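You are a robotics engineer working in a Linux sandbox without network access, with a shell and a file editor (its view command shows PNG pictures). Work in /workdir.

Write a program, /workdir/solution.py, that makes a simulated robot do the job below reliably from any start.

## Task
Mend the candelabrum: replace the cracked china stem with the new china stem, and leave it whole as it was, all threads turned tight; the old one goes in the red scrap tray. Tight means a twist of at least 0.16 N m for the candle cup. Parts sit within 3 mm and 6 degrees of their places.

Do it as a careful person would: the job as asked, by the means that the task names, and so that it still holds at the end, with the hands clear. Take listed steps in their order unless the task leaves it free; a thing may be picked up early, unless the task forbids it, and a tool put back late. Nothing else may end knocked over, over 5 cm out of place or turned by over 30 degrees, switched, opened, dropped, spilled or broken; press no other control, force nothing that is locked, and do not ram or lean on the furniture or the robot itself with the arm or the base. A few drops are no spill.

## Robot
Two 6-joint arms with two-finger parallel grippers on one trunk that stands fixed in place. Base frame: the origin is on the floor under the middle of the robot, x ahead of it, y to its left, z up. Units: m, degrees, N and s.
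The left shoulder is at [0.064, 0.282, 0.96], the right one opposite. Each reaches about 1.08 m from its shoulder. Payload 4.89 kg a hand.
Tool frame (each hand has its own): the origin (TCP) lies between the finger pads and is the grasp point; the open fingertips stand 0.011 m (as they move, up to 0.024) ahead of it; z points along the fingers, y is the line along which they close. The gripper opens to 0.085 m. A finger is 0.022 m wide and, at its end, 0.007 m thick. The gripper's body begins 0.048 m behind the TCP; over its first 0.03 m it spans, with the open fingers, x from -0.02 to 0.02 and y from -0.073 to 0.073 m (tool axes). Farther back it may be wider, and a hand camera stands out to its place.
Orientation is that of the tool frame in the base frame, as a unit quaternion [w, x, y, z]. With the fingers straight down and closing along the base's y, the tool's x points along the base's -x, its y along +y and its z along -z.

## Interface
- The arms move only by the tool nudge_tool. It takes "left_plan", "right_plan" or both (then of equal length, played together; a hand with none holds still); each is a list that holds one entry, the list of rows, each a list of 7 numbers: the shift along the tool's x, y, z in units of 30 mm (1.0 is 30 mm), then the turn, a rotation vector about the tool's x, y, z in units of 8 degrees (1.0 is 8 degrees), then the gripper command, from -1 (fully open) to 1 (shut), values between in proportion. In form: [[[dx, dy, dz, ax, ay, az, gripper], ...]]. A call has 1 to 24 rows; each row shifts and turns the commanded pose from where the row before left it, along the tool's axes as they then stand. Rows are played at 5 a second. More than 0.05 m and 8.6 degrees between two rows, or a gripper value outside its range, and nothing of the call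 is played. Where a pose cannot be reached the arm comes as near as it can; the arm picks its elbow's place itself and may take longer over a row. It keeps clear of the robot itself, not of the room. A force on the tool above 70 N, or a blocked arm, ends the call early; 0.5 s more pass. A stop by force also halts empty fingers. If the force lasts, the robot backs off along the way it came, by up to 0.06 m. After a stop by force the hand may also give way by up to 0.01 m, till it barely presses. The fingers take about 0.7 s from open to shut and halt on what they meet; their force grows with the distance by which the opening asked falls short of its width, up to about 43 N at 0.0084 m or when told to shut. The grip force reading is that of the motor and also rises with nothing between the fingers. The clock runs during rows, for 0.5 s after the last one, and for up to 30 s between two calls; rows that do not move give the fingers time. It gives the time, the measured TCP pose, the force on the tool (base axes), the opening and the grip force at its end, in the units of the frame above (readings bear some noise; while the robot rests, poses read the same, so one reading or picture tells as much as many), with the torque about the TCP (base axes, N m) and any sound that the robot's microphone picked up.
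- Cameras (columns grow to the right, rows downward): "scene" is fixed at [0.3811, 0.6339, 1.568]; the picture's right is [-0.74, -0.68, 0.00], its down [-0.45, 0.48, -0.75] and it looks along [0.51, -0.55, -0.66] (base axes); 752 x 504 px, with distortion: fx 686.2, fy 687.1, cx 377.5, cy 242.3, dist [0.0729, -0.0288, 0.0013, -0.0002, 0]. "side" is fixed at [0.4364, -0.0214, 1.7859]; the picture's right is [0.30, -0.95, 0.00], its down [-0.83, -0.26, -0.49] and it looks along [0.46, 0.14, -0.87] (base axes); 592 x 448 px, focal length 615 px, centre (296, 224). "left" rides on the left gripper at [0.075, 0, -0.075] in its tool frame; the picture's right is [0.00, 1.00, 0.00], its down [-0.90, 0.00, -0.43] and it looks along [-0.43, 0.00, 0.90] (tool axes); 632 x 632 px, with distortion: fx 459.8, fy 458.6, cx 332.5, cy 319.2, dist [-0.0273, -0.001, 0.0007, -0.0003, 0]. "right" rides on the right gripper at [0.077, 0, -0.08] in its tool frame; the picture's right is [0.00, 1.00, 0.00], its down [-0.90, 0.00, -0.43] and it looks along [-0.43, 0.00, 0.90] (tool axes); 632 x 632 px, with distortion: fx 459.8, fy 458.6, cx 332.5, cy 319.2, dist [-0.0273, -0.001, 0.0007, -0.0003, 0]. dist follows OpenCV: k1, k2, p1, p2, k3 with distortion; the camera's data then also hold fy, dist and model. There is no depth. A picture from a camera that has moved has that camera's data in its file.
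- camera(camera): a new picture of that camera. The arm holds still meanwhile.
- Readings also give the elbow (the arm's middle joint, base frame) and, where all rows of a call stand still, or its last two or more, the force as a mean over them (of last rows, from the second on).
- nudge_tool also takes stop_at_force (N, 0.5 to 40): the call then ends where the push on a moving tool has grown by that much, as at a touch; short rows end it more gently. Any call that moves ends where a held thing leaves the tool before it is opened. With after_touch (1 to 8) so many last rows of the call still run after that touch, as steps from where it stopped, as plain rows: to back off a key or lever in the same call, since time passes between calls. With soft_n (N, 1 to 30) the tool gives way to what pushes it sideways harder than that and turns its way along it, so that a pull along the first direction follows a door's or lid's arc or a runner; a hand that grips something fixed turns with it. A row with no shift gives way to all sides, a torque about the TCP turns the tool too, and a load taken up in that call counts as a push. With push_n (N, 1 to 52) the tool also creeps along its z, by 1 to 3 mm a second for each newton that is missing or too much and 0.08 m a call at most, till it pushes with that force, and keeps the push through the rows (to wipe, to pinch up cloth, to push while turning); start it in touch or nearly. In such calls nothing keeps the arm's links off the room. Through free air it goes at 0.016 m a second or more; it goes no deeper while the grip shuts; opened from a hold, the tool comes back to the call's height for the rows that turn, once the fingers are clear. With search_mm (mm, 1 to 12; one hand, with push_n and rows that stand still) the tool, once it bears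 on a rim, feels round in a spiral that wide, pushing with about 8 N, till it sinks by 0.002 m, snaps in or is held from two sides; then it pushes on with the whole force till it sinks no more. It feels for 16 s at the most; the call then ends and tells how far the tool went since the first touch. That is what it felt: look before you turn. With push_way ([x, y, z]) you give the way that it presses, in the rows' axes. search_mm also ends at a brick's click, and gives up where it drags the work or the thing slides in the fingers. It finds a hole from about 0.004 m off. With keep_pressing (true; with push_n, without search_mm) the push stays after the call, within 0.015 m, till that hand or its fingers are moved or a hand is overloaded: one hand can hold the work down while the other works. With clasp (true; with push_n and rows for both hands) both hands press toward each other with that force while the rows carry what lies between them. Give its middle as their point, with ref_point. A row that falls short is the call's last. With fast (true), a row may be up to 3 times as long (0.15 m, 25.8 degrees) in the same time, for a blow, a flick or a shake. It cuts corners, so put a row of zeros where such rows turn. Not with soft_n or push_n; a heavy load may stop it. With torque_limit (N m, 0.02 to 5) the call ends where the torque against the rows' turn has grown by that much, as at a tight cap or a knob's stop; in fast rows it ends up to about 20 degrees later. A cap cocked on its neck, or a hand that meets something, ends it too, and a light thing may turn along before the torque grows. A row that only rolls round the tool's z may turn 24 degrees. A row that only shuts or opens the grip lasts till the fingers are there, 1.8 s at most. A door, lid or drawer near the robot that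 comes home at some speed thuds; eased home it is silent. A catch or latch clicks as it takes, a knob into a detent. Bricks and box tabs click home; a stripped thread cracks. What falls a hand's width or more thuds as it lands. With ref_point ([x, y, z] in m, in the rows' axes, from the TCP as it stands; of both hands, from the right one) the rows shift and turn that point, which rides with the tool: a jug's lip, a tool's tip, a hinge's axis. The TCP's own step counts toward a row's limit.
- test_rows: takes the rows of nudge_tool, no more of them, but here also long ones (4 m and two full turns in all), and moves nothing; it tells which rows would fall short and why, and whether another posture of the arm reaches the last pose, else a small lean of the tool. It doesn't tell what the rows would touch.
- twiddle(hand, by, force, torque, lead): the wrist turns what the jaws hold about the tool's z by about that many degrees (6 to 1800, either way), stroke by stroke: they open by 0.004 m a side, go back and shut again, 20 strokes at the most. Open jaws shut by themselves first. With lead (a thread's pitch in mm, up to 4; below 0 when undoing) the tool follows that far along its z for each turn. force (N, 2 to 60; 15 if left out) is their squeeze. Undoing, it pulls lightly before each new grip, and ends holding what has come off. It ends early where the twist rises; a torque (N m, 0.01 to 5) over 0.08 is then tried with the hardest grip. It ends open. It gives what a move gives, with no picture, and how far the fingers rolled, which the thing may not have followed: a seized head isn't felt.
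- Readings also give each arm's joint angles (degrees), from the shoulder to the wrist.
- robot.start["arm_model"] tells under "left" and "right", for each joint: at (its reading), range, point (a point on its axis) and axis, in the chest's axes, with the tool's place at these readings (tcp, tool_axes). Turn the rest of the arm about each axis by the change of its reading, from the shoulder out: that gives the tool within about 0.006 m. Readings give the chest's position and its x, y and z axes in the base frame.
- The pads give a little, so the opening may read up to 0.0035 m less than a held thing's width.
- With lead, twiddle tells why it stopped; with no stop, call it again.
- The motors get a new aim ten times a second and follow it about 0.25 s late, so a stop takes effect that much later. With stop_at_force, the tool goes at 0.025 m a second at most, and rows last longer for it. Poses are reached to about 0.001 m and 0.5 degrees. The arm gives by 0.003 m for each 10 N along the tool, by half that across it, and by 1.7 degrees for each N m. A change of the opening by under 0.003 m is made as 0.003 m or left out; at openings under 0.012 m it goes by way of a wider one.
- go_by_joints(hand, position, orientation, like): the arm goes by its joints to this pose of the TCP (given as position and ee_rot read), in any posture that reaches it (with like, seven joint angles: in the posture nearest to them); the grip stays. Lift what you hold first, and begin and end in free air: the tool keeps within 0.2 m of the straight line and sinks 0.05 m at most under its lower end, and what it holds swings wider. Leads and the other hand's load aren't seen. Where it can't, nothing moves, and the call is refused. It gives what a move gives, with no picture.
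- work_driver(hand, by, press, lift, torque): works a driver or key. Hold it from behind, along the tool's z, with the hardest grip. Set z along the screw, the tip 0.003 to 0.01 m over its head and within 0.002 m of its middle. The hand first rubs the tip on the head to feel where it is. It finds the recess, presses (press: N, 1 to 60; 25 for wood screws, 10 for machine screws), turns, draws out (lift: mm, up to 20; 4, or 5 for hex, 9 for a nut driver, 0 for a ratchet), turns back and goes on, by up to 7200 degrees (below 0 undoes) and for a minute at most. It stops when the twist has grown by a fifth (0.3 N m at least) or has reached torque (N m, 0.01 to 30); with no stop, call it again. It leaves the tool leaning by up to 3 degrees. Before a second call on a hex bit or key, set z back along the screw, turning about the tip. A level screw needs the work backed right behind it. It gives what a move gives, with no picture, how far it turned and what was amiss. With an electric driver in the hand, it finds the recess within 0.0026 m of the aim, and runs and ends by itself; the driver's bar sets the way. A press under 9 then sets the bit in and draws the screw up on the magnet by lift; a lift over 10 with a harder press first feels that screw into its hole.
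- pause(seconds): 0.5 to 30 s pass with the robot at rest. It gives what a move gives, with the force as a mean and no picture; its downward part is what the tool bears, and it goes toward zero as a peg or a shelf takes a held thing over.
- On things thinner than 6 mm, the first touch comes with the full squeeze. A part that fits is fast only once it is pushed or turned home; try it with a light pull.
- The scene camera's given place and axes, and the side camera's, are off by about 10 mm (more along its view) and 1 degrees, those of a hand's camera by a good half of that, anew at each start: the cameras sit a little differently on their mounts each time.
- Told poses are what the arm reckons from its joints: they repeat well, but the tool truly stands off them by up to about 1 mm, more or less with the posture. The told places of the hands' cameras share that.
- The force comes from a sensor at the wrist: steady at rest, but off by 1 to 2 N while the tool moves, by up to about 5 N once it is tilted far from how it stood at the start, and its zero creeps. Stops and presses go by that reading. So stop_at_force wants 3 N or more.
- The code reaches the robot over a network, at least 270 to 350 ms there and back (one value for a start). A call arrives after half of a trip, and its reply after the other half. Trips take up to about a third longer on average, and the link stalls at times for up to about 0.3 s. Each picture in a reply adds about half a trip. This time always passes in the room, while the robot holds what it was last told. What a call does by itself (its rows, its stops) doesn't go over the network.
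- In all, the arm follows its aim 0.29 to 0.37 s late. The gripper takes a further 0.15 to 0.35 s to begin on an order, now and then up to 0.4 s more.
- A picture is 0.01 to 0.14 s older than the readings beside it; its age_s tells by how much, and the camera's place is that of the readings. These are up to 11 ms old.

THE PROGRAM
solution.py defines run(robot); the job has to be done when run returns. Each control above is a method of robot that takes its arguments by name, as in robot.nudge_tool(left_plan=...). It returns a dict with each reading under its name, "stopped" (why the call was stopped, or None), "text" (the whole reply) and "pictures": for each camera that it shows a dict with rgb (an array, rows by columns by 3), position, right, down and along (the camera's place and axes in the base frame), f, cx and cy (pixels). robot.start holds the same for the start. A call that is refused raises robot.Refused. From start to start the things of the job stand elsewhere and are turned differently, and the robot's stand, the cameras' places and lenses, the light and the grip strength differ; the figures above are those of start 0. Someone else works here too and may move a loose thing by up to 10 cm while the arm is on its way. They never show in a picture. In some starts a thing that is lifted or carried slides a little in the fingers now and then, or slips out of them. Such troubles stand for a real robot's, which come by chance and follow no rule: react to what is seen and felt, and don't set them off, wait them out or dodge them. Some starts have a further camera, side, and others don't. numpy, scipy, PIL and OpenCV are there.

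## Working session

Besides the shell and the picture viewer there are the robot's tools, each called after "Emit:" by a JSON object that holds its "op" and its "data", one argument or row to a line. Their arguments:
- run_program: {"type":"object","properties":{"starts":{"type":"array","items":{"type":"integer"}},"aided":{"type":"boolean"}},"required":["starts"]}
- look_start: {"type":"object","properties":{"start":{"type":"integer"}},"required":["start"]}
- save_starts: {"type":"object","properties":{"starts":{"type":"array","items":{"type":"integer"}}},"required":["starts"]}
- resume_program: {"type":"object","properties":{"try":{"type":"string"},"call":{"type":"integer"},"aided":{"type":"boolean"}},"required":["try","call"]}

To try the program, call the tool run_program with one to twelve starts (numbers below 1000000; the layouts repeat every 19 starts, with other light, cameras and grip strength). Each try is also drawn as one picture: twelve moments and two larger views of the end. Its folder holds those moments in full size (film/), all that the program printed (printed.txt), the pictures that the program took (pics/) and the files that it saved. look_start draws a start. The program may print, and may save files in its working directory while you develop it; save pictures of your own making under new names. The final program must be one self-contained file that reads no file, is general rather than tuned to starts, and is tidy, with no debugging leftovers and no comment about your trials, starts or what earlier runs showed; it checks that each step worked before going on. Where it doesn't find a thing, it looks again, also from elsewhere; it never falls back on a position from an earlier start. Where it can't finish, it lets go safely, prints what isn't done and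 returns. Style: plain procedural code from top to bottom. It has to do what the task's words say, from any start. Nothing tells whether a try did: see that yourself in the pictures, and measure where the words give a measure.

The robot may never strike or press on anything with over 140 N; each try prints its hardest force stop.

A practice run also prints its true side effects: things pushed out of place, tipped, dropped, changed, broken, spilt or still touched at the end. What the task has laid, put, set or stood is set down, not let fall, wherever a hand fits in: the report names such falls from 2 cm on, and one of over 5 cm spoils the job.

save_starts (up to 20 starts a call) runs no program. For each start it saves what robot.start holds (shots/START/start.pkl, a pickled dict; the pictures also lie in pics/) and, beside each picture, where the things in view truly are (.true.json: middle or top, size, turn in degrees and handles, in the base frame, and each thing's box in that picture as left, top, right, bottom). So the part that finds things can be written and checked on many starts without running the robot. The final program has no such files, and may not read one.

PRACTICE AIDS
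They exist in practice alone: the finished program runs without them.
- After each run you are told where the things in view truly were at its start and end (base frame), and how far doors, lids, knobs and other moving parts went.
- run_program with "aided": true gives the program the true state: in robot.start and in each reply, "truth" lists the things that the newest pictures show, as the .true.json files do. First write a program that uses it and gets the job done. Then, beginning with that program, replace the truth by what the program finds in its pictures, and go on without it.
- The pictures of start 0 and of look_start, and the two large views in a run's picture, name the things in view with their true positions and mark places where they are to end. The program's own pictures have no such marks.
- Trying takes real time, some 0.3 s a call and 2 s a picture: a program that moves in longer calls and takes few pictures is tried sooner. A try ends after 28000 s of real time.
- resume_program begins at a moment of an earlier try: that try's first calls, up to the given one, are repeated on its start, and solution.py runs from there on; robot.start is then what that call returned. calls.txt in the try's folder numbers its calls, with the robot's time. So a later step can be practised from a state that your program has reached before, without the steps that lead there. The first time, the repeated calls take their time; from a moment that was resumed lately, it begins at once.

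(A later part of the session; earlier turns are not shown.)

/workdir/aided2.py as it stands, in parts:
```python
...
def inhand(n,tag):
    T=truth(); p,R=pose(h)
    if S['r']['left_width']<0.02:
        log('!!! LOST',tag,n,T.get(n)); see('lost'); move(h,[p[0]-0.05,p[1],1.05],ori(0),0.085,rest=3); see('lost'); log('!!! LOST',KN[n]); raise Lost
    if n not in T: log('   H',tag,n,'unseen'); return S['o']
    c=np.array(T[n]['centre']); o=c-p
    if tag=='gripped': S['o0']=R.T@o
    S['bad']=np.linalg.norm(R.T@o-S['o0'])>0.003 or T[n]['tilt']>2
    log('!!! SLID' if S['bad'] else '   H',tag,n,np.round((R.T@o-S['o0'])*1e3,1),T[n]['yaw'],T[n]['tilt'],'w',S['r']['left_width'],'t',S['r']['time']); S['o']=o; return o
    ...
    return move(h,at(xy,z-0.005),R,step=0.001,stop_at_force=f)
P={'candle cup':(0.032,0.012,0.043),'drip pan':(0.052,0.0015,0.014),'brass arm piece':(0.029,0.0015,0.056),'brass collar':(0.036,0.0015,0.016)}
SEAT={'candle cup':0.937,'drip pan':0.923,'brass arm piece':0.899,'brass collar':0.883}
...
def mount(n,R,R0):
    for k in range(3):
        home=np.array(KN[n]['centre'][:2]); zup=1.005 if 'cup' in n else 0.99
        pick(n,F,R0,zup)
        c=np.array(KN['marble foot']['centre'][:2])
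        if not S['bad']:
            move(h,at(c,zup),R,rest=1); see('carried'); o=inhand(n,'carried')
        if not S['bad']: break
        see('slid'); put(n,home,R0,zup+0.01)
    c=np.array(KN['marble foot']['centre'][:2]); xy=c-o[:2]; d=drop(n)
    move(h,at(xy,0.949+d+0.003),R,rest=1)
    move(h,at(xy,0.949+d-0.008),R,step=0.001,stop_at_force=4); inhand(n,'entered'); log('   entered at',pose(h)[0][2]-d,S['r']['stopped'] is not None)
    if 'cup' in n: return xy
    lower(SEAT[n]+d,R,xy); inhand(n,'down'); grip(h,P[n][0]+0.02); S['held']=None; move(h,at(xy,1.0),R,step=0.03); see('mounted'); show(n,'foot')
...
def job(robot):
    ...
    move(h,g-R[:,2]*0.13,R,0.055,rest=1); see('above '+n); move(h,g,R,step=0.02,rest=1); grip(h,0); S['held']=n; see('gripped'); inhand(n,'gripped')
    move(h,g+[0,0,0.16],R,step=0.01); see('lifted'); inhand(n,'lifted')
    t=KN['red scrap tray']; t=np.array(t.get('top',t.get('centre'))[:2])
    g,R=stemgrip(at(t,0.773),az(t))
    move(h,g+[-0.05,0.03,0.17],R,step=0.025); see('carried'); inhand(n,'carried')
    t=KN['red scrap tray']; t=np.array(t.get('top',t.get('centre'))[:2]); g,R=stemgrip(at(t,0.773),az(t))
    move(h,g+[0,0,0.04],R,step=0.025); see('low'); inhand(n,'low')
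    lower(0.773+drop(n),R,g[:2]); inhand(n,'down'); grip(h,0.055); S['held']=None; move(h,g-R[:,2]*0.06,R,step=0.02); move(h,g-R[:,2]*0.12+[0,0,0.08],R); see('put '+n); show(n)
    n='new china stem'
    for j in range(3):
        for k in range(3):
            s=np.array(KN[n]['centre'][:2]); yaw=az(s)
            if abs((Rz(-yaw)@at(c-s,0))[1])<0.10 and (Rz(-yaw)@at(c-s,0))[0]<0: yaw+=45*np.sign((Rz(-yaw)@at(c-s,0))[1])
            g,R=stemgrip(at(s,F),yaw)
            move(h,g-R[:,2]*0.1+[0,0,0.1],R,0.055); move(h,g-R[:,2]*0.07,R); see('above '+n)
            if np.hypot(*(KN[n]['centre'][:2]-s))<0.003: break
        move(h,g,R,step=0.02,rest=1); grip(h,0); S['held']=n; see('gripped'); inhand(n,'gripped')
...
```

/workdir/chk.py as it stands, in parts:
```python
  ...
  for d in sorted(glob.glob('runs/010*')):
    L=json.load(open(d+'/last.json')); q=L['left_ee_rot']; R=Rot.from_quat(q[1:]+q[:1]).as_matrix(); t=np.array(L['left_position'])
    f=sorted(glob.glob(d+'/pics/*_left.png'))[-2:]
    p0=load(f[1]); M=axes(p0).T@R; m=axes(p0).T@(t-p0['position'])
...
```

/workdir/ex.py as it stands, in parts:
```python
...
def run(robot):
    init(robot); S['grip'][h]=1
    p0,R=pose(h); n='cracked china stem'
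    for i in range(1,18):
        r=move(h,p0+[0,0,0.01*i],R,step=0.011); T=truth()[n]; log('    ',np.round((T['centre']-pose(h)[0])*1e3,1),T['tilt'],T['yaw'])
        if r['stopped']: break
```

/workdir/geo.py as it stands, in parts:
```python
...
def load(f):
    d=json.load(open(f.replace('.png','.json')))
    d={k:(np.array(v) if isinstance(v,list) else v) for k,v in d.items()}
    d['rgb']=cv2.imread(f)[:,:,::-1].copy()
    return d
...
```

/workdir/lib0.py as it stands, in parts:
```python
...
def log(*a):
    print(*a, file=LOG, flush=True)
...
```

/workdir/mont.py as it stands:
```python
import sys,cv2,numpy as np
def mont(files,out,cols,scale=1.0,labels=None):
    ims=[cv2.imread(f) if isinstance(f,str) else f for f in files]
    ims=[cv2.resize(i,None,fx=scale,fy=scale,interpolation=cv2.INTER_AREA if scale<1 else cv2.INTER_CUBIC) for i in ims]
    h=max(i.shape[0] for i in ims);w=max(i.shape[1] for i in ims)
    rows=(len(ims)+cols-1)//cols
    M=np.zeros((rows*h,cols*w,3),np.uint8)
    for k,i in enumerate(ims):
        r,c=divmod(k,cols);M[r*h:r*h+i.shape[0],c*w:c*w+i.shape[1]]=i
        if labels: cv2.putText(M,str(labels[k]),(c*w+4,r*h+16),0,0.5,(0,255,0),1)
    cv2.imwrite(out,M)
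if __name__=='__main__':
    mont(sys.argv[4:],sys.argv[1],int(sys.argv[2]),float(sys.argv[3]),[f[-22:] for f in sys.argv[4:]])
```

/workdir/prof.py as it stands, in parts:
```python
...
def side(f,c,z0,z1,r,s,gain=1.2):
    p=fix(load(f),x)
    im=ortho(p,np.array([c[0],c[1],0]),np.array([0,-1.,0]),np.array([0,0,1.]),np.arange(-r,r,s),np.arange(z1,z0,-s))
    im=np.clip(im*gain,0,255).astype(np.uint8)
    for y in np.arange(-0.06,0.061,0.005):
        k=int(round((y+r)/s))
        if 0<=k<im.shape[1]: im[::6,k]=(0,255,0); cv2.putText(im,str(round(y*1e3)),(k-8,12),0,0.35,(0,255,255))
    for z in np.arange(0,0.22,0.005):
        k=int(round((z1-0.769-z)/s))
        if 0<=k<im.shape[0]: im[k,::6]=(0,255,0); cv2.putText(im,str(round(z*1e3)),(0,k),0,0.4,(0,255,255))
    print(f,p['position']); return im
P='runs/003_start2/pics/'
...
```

View /workdir/v/a.png

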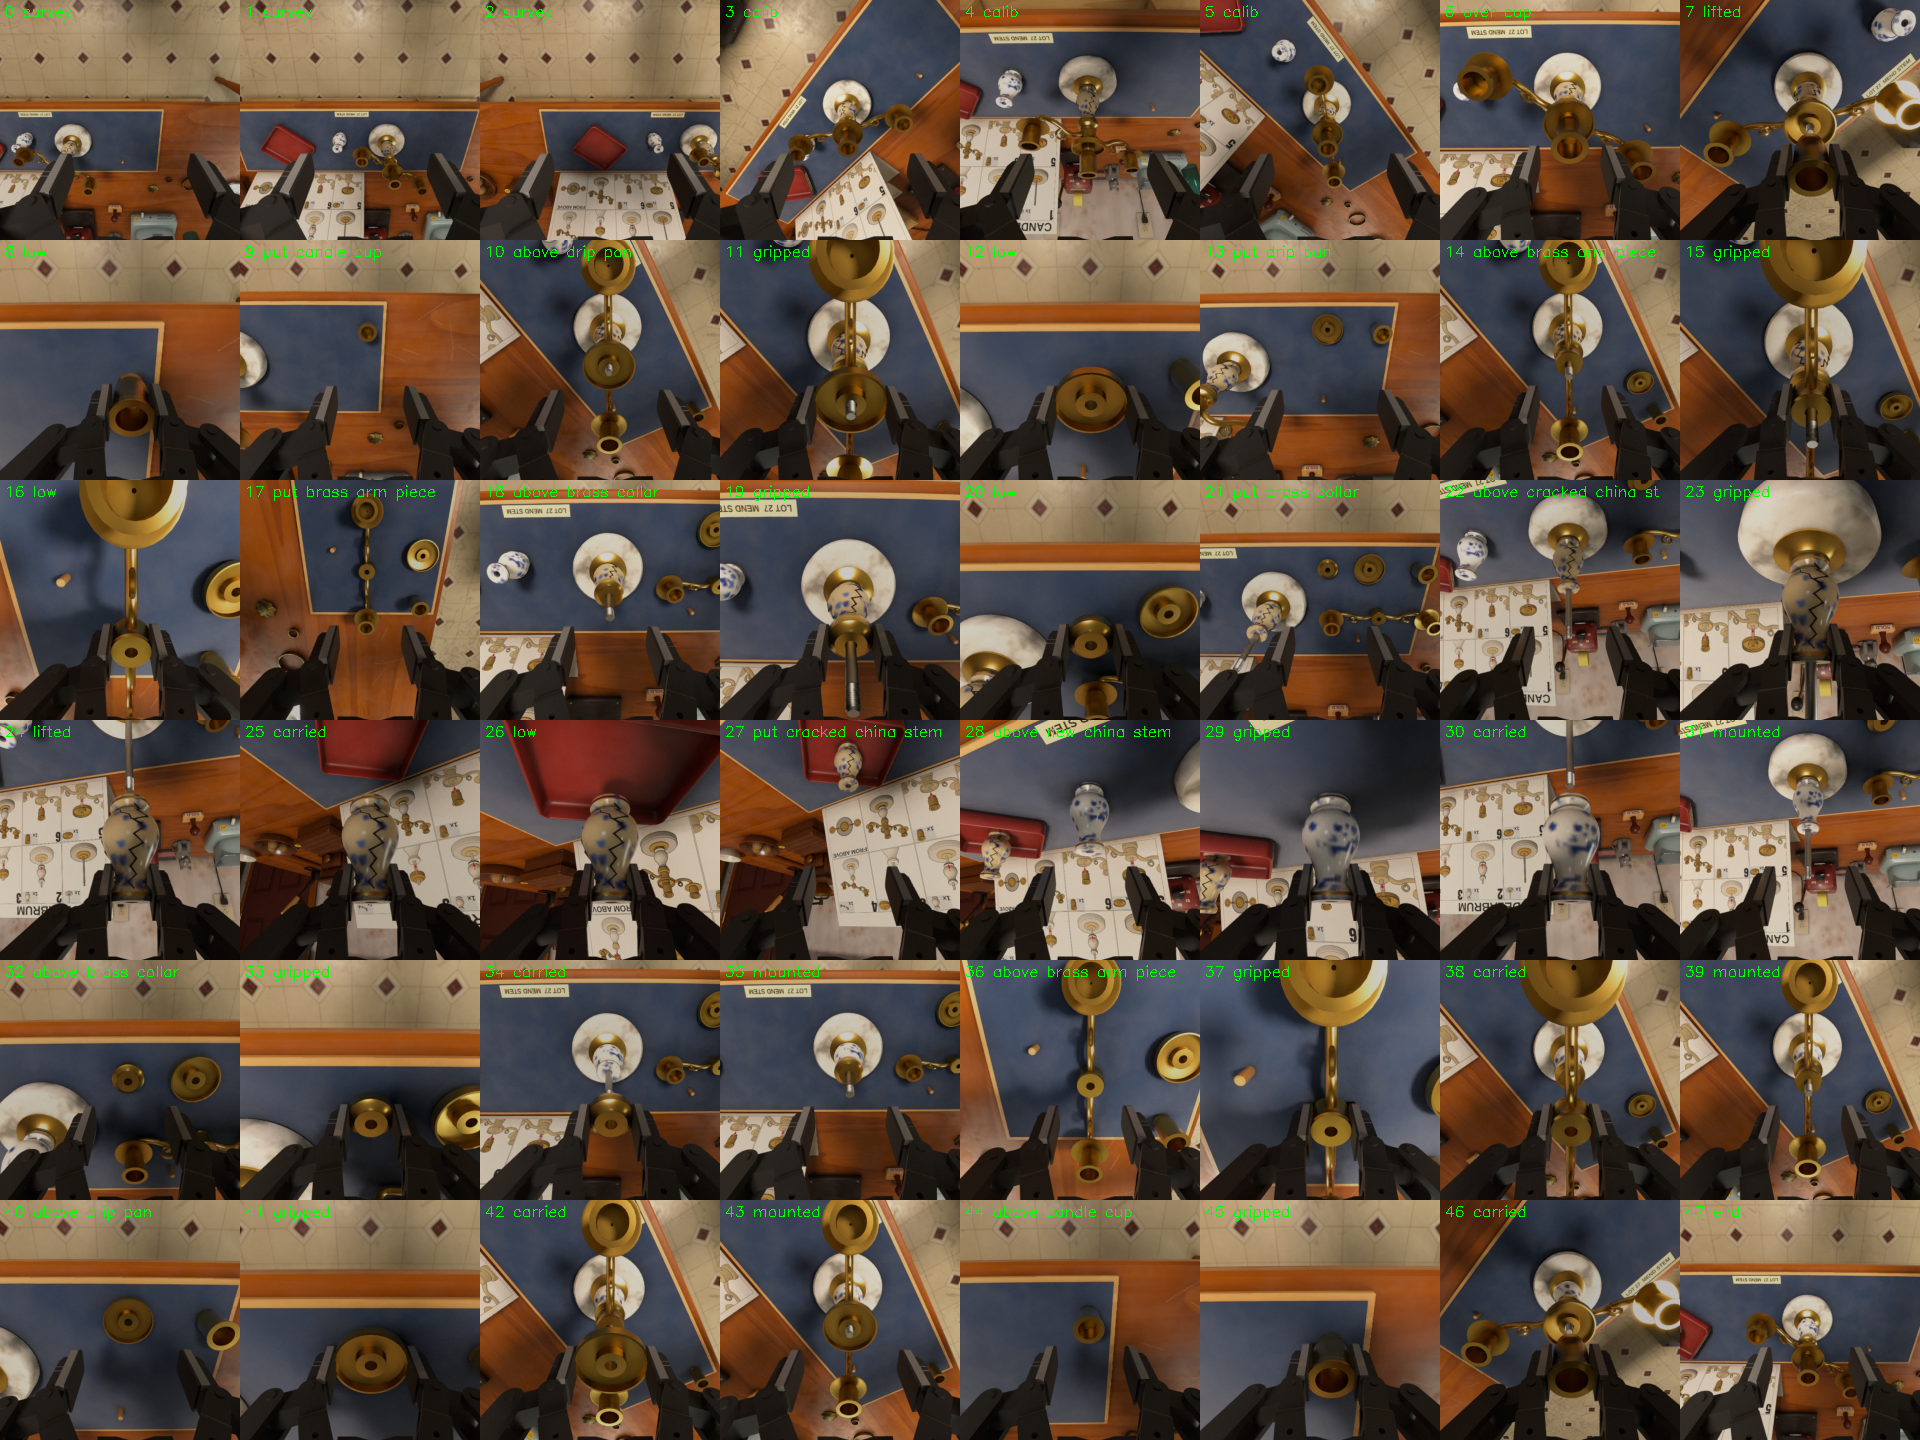

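View /workdir/start0/pics/000_scene.png

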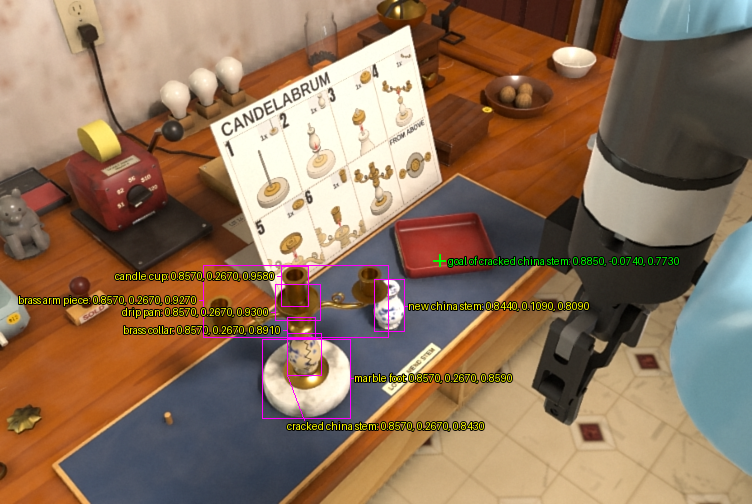

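```bash
mkdir -p /workdir/src && cd /workdir && cat > src/a_head.py <<'E'
"""Mend the candelabrum with the left arm and its hand camera.

The parts are bodies of revolution. They are found, on the board and in the fingers, by fitting
their outlines to the edges in the pictures. A pose is a pair (position, rotation matrix).
"""
import cv2
import numpy as np
from scipy.optimize import least_squares
from scipy.spatial.transform import Rotation

FELT = 0.769
UP = np.array([0.0, 0.0, 1.0])

# Half sections in mm, as (radius, height): out along the underside, up the outside, in over the top.
SECTIONS = {
    'marble': [(0, 0), (61, 0), (61, 14), (55, 22), (0, 22)],
    'plate': [(0, 22), (30, 22), (30, 24), (16, 34), (0, 34)],
    'rod': [(0, 34), (3.8, 34), (3.8, 178), (2.5, 180), (0, 180)],
    'stem': [(4.5, 0), (16, 0), (16, 4), (12.5, 9), (16, 16), (20.5, 24), (21.5, 31), (20, 41), (16, 51),
             (12.5, 60), (11.2, 67), (12.5, 72), (15, 75), (15, 78), (14, 80), (4.5, 80), (4.5, 0)],
    'collar': [(4.3, 0), (18, 0), (18, 10), (12, 14.5), (12, 16), (4.3, 16), (4.3, 0)],
    'hub': [(4.3, 0), (14.3, 0), (14.3, 24), (4.3, 24), (4.3, 0)],
    'socket': [(0, 14), (8, 14), (24, 21), (24, 23), (13, 23), (13, 53), (15.5, 55), (15.5, 57), (10.5, 57),
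               (10.5, 30), (0, 30)],
    'pan': [(4.3, 0), (12, 0), (27, 4.5), (27, 14), (25.5, 14), (25.5, 6), (11, 4), (11, 14), (4.3, 14), (4.3, 0)],
    'cup': [(0, 0), (11.5, 0), (11.5, 2), (10.3, 5.5), (13.4, 12), (13.4, 38), (16, 41.5), (16, 43), (10.5, 43),
            (10.5, 18), (0, 18)],
}
SPAN = 0.094
BODIES = {
    'foot': [('marble', 0), ('plate', 0), ('rod', 0)],
    'old stem': [('stem', 0)],
    'new stem': [('stem', 0)],
    'collar': [('collar', 0)],
    'arm piece': [('hub', 0), ('socket', SPAN), ('socket', -SPAN)],
    'drip pan': [('pan', 0)],
    'candle cup': [('cup', 0)],
}
SEAT = {'foot': 0.0, 'old stem': 0.034, 'new stem': 0.034, 'collar': 0.114, 'arm piece': 0.130, 'drip pan': 0.154,
        'candle cup': 0.168}


# ---------------------------------------------------------------- geometry

def turn(axis, degrees):
    return Rotation.from_euler(axis, degrees, degrees=True).as_matrix()


def unit(v):
    return v / np.maximum(np.linalg.norm(v, axis=-1, keepdims=True), 1e-12)


def compose(a, b):
    return a[0] + a[1] @ b[0], a[1] @ b[1]


def invert(a):
    return -a[1].T @ a[0], a[1].T


def fingertip(width):
    """How far the fingertips stand ahead of the TCP at this opening."""
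    return np.sqrt(0.05715 ** 2 - (width / 2 - 0.0055) ** 2) - 0.033


E
cat > src/b_vision.py <<'E'
# ---------------------------------------------------------------- outlines

def make_shape(section):
    """Points along the rings and flanks of a section, and a grid of where it is solid."""
    p = np.array(section) / 1000
    step = np.diff(p, axis=0)
    length = np.linalg.norm(step, axis=1)
    normal = unit(step[:, ::-1] * [1, -1])
    rings, flanks = [], []
    for i in range(1, len(step)):
        count = int(np.clip(p[i, 0] / 0.00025, 24, 120))
        rings += [(i, a) for a in np.arange(count) * 2 * np.pi / count]
    for i in np.flatnonzero(np.abs(normal[:, 0]) > 0.1):
        count = int(np.ceil(length[i] / 0.0015))
        flanks += [(i, (k + 0.5) / count, side) for k in range(count) for side in (-1, 1)]
    solid = np.zeros((800, 280), np.uint8)
    both = np.r_[p, p[::-1] * [-1, 1]] if p[0, 0] == 0 else p
    cv2.fillPoly(solid, [np.round(both * 4000 + [0, 8]).astype(np.int32)], 1)
    middle = (p[:, 1].min() + p[:, 1].max()) / 2
    return {'p': p, 'step': step, 'normal': normal, 'rings': np.array(rings), 'flanks': np.array(flanks),
            'sharp': np.r_[False, (normal[1:] * normal[:-1]).sum(1) < 0.75],
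            'solid': cv2.erode(solid, np.ones((5, 5), np.uint8)), 'middle': middle,
            'size': np.hypot(p[:, 0], p[:, 1] - middle).max()}


SHAPES = {name: make_shape(section) for name, section in SECTIONS.items()}


def shapes_of(things):
    return [(SHAPES[shape], compose(pose, (np.array([x, 0, 0]), np.eye(3))))
            for name, pose in things.items() for shape, x in BODIES[name]]


def shape_outline(shape, pose, eye):
    """Points and directions of the creases and contours that a shape turns toward the eye."""
    eye = pose[1].T @ (eye - pose[0])
    away, bearing = max(np.hypot(eye[0], eye[1]), 1e-6), np.arctan2(eye[1], eye[0])
    p, normal = shape['p'], shape['normal']
    level = normal[:, 1] * (eye[2] - p[:-1, 1]) - normal[:, 0] * p[:-1, 0]
    i, a = shape['rings'][:, 0].astype(int), shape['rings'][:, 1]
    before, after = (normal[k, 0] * away * np.cos(a) + level[k] > 0 for k in (i - 1, i))
    keep = (before != after) | (before & shape['sharp'][i])
    i, a = i[keep], a[keep] + bearing
    points = [np.c_[p[i, 0] * np.cos(a), p[i, 0] * np.sin(a), p[i, 1]]]
    ways = [np.c_[-np.sin(a), np.cos(a), 0 * a]]
    i = shape['flanks'][:, 0].astype(int)
    cosine = -level[i] / (normal[i, 0] * away)
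    keep = np.abs(cosine) < 1
    i, along, side = i[keep], shape['flanks'][keep, 1:2], shape['flanks'][keep, 2]
    a = bearing + side * np.arccos(cosine[keep])
    for store, q in ((points, p[i] + along * shape['step'][i]), (ways, unit(shape['step'][i]))):
        store.append(np.c_[q[:, 0] * np.cos(a), q[:, 0] * np.sin(a), q[:, 1]])
    return np.concatenate(points) @ pose[1].T + pose[0], np.concatenate(ways) @ pose[1].T


def behind_shape(points, eye, shape, pose):
    start, ray = (points - pose[0]) @ pose[1], unit(eye - points) @ pose[1]
    to_middle = shape['middle'] * UP - start
    nearest = (to_middle * ray).sum(1)
    half = np.sqrt(np.maximum(shape['size'] ** 2 - (to_middle ** 2).sum(1) + nearest ** 2, 0))
    hidden = (half > 0) & (nearest + half > 0)
    reach = np.linspace(np.maximum(nearest - half, 0)[hidden], (nearest + half)[hidden], 48)
    q = start[hidden] + reach[..., None] * ray[hidden]
    row = np.clip(np.round(q[..., 2] * 4000 + 8), 0, 799).astype(int)
    column = np.clip(np.round(np.hypot(q[..., 0], q[..., 1]) * 4000), 0, 279).astype(int)
    hidden[hidden] = shape['solid'][row, column].any(0)
    return hidden


def in_view(picture, points):
    """Which points lie within the picture and clear of the gripper."""
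    position, rotation = picture['tool']
    eye, local = (picture['eye'] - position) @ rotation, (points - position) @ rotation
    pixels = project(picture, points)
    free = ((pixels > 6) & (pixels < np.array(picture['rgb'].shape[1::-1]) - 7)).all(-1)
    free &= (points - picture['eye']) @ picture['axes'][:, 2] > 0.02
    half, tip = picture['width'] / 2, fingertip(picture['width'])
    for x in (0.02, 0.012, 0.0, -0.012):
        share = (eye[0] - x) / np.maximum(eye[0] - local[..., 0], 1e-6)
        y = np.abs(eye[1] + share * (local[..., 1] - eye[1]))
        z = eye[2] + share * (local[..., 2] - eye[2])
        end = tip + 0.002 if x < 0.02 else tip - 0.04
        finger = (y > half - 0.001) & (z < end) & (y < half + 0.012 + 0.7 * np.maximum(tip - 0.02 - z, 0))
        free &= (share > 1) | ~(finger | (z < -0.045))
    return free


def project(picture, points):
    local = (points - picture['eye']) @ picture['axes']
    return local[..., :2] / np.maximum(local[..., 2:], 1e-3) * picture['focal'] + picture['centre']


def outline(picture, things, others):
    """The visible outline points of things, each with the direction across it in the picture."""
    own = shapes_of(things)
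    points, ways = map(np.concatenate, zip(*(shape_outline(*s, picture['eye']) for s in own)))
    keep = in_view(picture, points)
    for shape, pose in own + shapes_of(others):
        keep[keep] = ~behind_shape(points[keep], picture['eye'], shape, pose)
    points, ways = points[keep], ways[keep]
    along = unit(project(picture, points + 1e-4 * ways) - project(picture, points))
    return points, along[:, ::-1] * [1, -1]


def edge_field(rgb, blur):
    """The colour gradient as (strength squared, and that times cosine and sine of twice its direction)."""
    smooth = cv2.GaussianBlur(np.log(rgb.astype(np.float32) + 25), (0, 0), blur)
    gy, gx = np.gradient(smooth * blur, axis=(0, 1))
    return np.dstack([(gx * gx + gy * gy).sum(2), (gx * gx - gy * gy).sum(2), (2 * gx * gy).sum(2)])


def edge_at(field, pixels, across):
    """Squared gradient at pixels (tries by points by 2): all of it, and its surplus in the given directions."""
    f = cv2.remap(field, pixels.astype(np.float32), None, cv2.INTER_LINEAR)
    return f[..., 0], f[..., 1] * (across[:, 0] ** 2 - across[:, 1] ** 2) + f[..., 2] * 2 * across.prod(1)


def agreement(field, pixels, across):
    """From 1 on a clear edge that runs the right way, over 0 on a plain surface, to -1."""
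    whole, surplus = edge_at(field, pixels, across)
    return surplus / (whole + 0.04 ** 2)


def moved(things, pivot, shift, spin=np.zeros(3)):
    rotation = Rotation.from_rotvec(spin).as_matrix()
    return {name: (pivot + shift + rotation @ (p - pivot), rotation @ r) for name, (p, r) in things.items()}


def sweep(pictures, things, others, shifts):
    """Try all shifts of things; give the best one's agreement with the pictures and the shifted things."""
    total, count = np.zeros(len(shifts)), 0
    for picture in pictures:
        points, across = outline(picture, things, others)
        if len(points) > 20:
            every = slice(None, None, len(points) // 250 + 1)
            pixels = project(picture, points[every] + shifts[:, None])
            total += agreement(picture['coarse'], pixels, across[every]).mean(1) * len(points)
            count += len(points)
    best = total.argmax()
    return total[best] / max(count, 100), moved(things, np.zeros(3), shifts[best])


def refine(pictures, things, others, slack, axes=np.eye(3)):
    """Draw the outline of things onto the nearest edges. They move as one; slack says how freely along
    (mm) and about (degrees) the axes. Gives the agreement and the moved things."""
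    slack = np.array(slack) * np.repeat([0.001, np.pi / 180], 3)
    pivot = next(iter(things.values()))[0]
    state = np.zeros(6)
    now = things
    for reach in (5, 4, 3, 2, 2, 2):
        slopes, gaps, weights = [np.zeros((0, 6))], [[]], [[]]
        for picture in pictures:
            points, across = outline(picture, now, others)
            if len(points) < 20:
                continue
            pixels = project(picture, points)
            offsets = np.arange(-reach, reach + 0.1, 0.25)
            whole, surplus = edge_at(picture['fine'], pixels + offsets[:, None, None] * across, across)
            strength = np.sqrt(np.maximum(surplus, 0))
            peak = (strength[1:-1] >= strength[:-2]) & (strength[1:-1] > strength[2:])
            rating = peak * strength[1:-1] / (1 + (offsets[1:-1, None] / reach * 2) ** 2)
            best, each = rating.argmax(0) + 1, np.arange(len(points))
            centroid = np.maximum(strength - 0.8 * strength[best, each], 0) * (np.abs(offsets[:, None] - offsets[best]) < 1.1)
            gaps.append((centroid * offsets[:, None]).sum(0) / (centroid.sum(0) + 1e-9))
            weights.append((rating.max(0) > 0) * (np.maximum(surplus, 0) / (whole + 0.04 ** 2))[best, each] ** 2)
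            arm = points - pivot - axes @ (state * slack)[:3]
            motions = [a + 0 * arm for a in axes.T] + [np.cross(a, arm) for a in axes.T]
            slopes.append(np.stack([((project(picture, points + 1e-5 * m) - pixels) * across).sum(1) / 1e-5
                                    for m in motions], 1) * slack)
        slopes, gaps, weights = map(np.concatenate, (slopes, gaps, weights))
        change = np.zeros(6)
        for _ in range(4):
            trust = 0.2 * weights / (1 + ((gaps - slopes @ change) / (0.35 * reach)) ** 2)
            change = np.linalg.solve(slopes.T * trust @ slopes + np.eye(6), slopes.T @ (trust * gaps) - state)
        state += change
        now = moved(things, pivot, axes @ (state * slack)[:3], axes @ (state * slack)[3:])
    return match(pictures, now, others), now


def match(pictures, things, others):
    """Mean agreement of the outline of things with the pictures; low where little of it is in view."""
    total, count = 0.0, 0
    for picture in pictures:
        points, across = outline(picture, things, others)
        if len(points):
            pixels = project(picture, points) + np.array([-0.8, 0, 0.8])[:, None, None] * across
            total += agreement(picture['fine'], pixels, across).max(0).sum()
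            count += len(points)
    return total / max(count, 60)


# ---------------------------------------------------------------- the camera

def told_camera(raw):
    u, _, v = np.linalg.svd(np.array([raw['right'], raw['down'], raw['along']], float).T)
    return np.array(raw['position'], float), u @ v


def develop(raw, told_mount, width):
    """A picture free of distortion, with its edges and with the hand's pose and opening at the time."""
    focal, centre = np.array([raw['f'], raw.get('fy', raw['f'])]), np.array([raw['cx'], raw['cy']])
    lens = np.array([[focal[0], 0, centre[0]], [0, focal[1], centre[1]], [0, 0, 1]])
    rgb = cv2.undistort(np.ascontiguousarray(raw['rgb'], np.uint8), lens, np.array(raw.get('dist', [0] * 5), float))
    eye, axes = told_camera(raw)
    return {'rgb': rgb, 'focal': focal, 'centre': centre, 'eye': eye, 'axes': axes, 'width': width,
            'tool': compose((eye, axes), invert(told_mount)),
            'fine': edge_field(rgb, 1.0), 'coarse': edge_field(rgb, 2.0)}


def features(picture):
    grey = cv2.createCLAHE(2.0, (6, 6)).apply(cv2.cvtColor(picture['rgb'], cv2.COLOR_RGB2GRAY))
    mask = np.full(grey.shape, 255, np.uint8)
    top, side = int(0.6 * grey.shape[0]), int(0.3 * grey.shape[1])
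    mask[top:, :side] = mask[top:, -side:] = 0
    spots, looks = cv2.SIFT_create(2000, contrastThreshold=0.02).detectAndCompute(grey, mask)
    rays = (np.array([s.pt for s in spots]) - picture['centre']) / picture['focal']
    return np.c_[rays, np.ones(len(rays))], np.sqrt(looks / looks.sum(1, keepdims=True))


def calibrate(pictures):
    """The camera's true pose on the hand: the one for which the rays to matching features meet."""
    found = [features(p) for p in pictures]
    views, rays = [], []
    for i, a in enumerate(pictures):
        for j, b in enumerate(pictures[:i]):
            alike = found[i][1] @ found[j][1].T
            planes = unit(np.cross(a['eye'] - b['eye'], found[i][0] @ a['axes'].T))
            alike[np.abs(planes @ b['axes'] @ found[j][0].T) > 0.06] = 0
            each, best, back = np.arange(len(alike)), alike.argmax(1), alike.argmax(0)
            first = alike[each, best]
            alike[each, best] = 0
            sure = (back[best] == each) & (1 - first < 0.55 * (1 - alike.max(1))) & (first > 0.9)
            views += [(i, j)] * sure.sum()
            rays.append(np.stack([found[i][0][sure], found[j][0][best[sure]]], 1))
    views, rays = np.array(views), np.concatenate(rays)
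    positions, rotations = (np.array([p['tool'][k] for p in pictures])[views] for k in (0, 1))
    guess = compose(invert(pictures[0]['tool']), (pictures[0]['eye'], pictures[0]['axes']))

    def mount(x):
        return compose(guess, (x[:3], Rotation.from_rotvec(x[3:]).as_matrix()))

    def misses(x):
        place, axes = mount(x)
        eyes = positions + rotations @ place
        ways = np.einsum('nkij,nkj->nki', rotations, rays @ axes.T)
        planes = np.cross((eyes[:, 0] - eyes[:, 1])[:, None], ways)
        return pictures[0]['focal'][0] * (planes[:, 0] * ways[:, 1]).sum(1) / np.sqrt((planes ** 2).sum((1, 2)))

    x = np.zeros(6)
    for tolerance in (4.0, 1.0):
        x = least_squares(misses, x, loss='cauchy', f_scale=tolerance, x_scale=0.01).x
    return mount(x), int((np.abs(misses(x)) < 1).sum())


E
cat > off.py <<'E'
"""offline harness"""
import glob,json,pickle,os,sys,time
import numpy as np,cv2
from mont import mont
np.set_printoptions(suppress=True,linewidth=200,precision=4)
exec(''.join(open(f).read() for f in ['src/a_head.py','src/b_vision.py']),globals())
def raw(f):
    d=json.load(open(f.replace('.png','.json'))); d['rgb']=cv2.imread(f)[:,:,::-1].copy(); return d
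def qR(q): return Rotation.from_quat(list(q[1:])+[q[0]]).as_matrix()
NM={'marble foot':'foot','cracked china stem':'old stem','new china stem':'new stem','brass collar':'collar','brass arm piece':'arm piece','drip pan':'drip pan','candle cup':'candle cup'}
HH={'foot':0.09,'old stem':0.04,'new stem':0.04,'collar':0.008,'arm piece':0.028,'drip pan':0.007,'candle cup':0.0215}
def tposes(T):
    return {NM[n]:(np.array(t['centre'])-HH[NM[n]]*UP,turn('z',t['yaw'])) for n,t in T.items() if n in NM}
RUNS=sorted(glob.glob('runs/011_*'))
def load_run(d,idx=None):
    fs=sorted(glob.glob(d+'/pics/*_left.png'))[1:]; R=json.load(open(d+'/rec.json'))
    r=R[6]['read']; tm=compose(invert((np.array(r['left_position']),qR(r['left_ee_rot']))),told_camera(raw(fs[6])))
    if not os.path.exists(d+'/mount.pkl'):
        pics=[develop(raw(f),tm,0.085) for f in fs[:6]]; t=time.time(); m,n=calibrate(pics); print(d,n,time.time()-t); pickle.dump(m,open(d+'/mount.pkl','wb'))
    m=pickle.load(open(d+'/mount.pkl','rb')); out=[]; K={}
    for i,(f,r) in enumerate(zip(fs,R)):
        K.update(tposes(r['truth']))
        if idx is not None and i not in idx: out.append(None); continue
        p=develop(raw(f),tm,r['read']['left_width']); p['eye'],p['axes']=compose(p['tool'],m); p['truth']=dict(K); p['tag']=r['tag']; p['held']=NM.get(r['held']); p['T']=r['truth']; out.append(p)
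    return out
def draw(p,things,others={},S=3,pad=15,gain=1.3,size=None,box=None):
    pts,ac=outline(p,things,others); px=project(p,pts)
    if len(px)==0: px=np.array([[300,300.]])
    lo=np.maximum(px.min(0)-pad,0).astype(int); hi=np.minimum(px.max(0)+pad,631).astype(int)
    if box is not None: lo,hi=np.array(box[:2]),np.array(box[2:])
    if size: S=size/max(hi-lo)
    im=cv2.resize(np.clip(255*(p['rgb'][lo[1]:hi[1],lo[0]:hi[0],::-1]/255.*gain)**0.8,0,255).astype(np.uint8),None,fx=S,fy=S,interpolation=cv2.INTER_CUBIC)
    for q in (px-lo+0.5)*S-0.5: cv2.circle(im,tuple(np.round(q*16).astype(int)),int(16*(1 if S>2 else 0.6)),(0,255,0),-1,cv2.LINE_AA,4)
    return im
def grid(r,s,axes=np.eye(3)[:2]):
    a=np.arange(-r,r+1e-9,s); return np.stack(np.meshgrid(a,a),-1).reshape(-1,2)@axes
def rest(K,*n): return {k:v for k,v in K.items() if k not in n}
E
cat > t1.py <<'E'
from off import *
for d in RUNS: load_run(d,[0])
P=load_run(RUNS[0]); ims=[]
for i,n in [(4,'foot'),(18,'foot'),(22,'foot'),(23,'foot'),(28,'new stem'),(30,'new stem'),(32,'collar'),(33,'collar'),(36,'arm piece'),(21,'arm piece'),(4,'arm piece'),(40,'drip pan'),(41,'drip pan'),(44,'candle cup'),(45,'candle cup'),(6,'candle cup')]:
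    p=P[i]; K=p['truth']; t=time.time()
    s,th=sweep([p],{n:K[n]},rest(K,n),grid(0.004,0.0005)); s2,th=refine([p],th,rest(K,n),[3,3,0.3,0,0,2*(n=='arm piece')])
    print(i,n,round(s,2),round(s2,2),(th[n][0]-K[n][0])*1e3,round(time.time()-t,2)); ims.append(draw(p,th,rest(K,n),size=470))
mont(ims,'v/a.png',4)
E
python3 t1.py
```

```text
runs/011_start0 1231 0.849036693572998
runs/011_start1 1067 0.7298552989959717
runs/011_start12 1005 0.8118548393249512
runs/011_start17 1111 0.7510673999786377
runs/011_start3 1253 0.7015054225921631
runs/011_start4 968 0.7370433807373047
runs/011_start5 1144 0.733485221862793
runs/011_start6 1260 0.6919891834259033
4 foot 0.72 0.64 [ 0.2622 -0.4845 -0.0314] 0.04
18 foot 0.64 0.63 [-0.087  -0.408   0.0859] 0.04
22 foot 0.63 0.62 [-0.2635 -0.5543 -0.0409] 0.03
23 foot 0.42 0.41 [-0.1259 -0.3519 -0.0452] 0.03
28 new stem 0.6 0.62 [-0.6708  0.1955 -0.0576] 0.02
30 new stem 0.55 0.61 [-1.165   0.4753 -0.4317] 0.02
32 collar 0.82 0.84 [-0.4989 -0.9473  0.0135] 0.02
33 collar 0.82 0.84 [-0.4906 -0.8378  0.1147] 0.02
36 arm piece 0.62 0.61 [ 0.5945 -0.2978 -0.2058] 0.03
21 arm piece 0.73 0.77 [ 0.9406 -0.7405 -0.0778] 0.03
4 arm piece 0.52 0.58 [ 4.2879 -1.2964  0.2008] 0.04
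40 drip pan 0.84 0.85 [-0.391  -0.9394  0.3157] 0.02
41 drip pan 0.84 0.77 [-0.443  -0.6698  0.0669] 0.02
44 candle cup 0.77 0.8 [ 0.3977 -0.6193 -0.0106] 0.02
45 candle cup 0.76 0.79 [-0.5701 -0.207   0.0402] 0.02
6 candle cup 0.65 0.7 [ 0.2597 -0.6825  0.0469] 0.02
```

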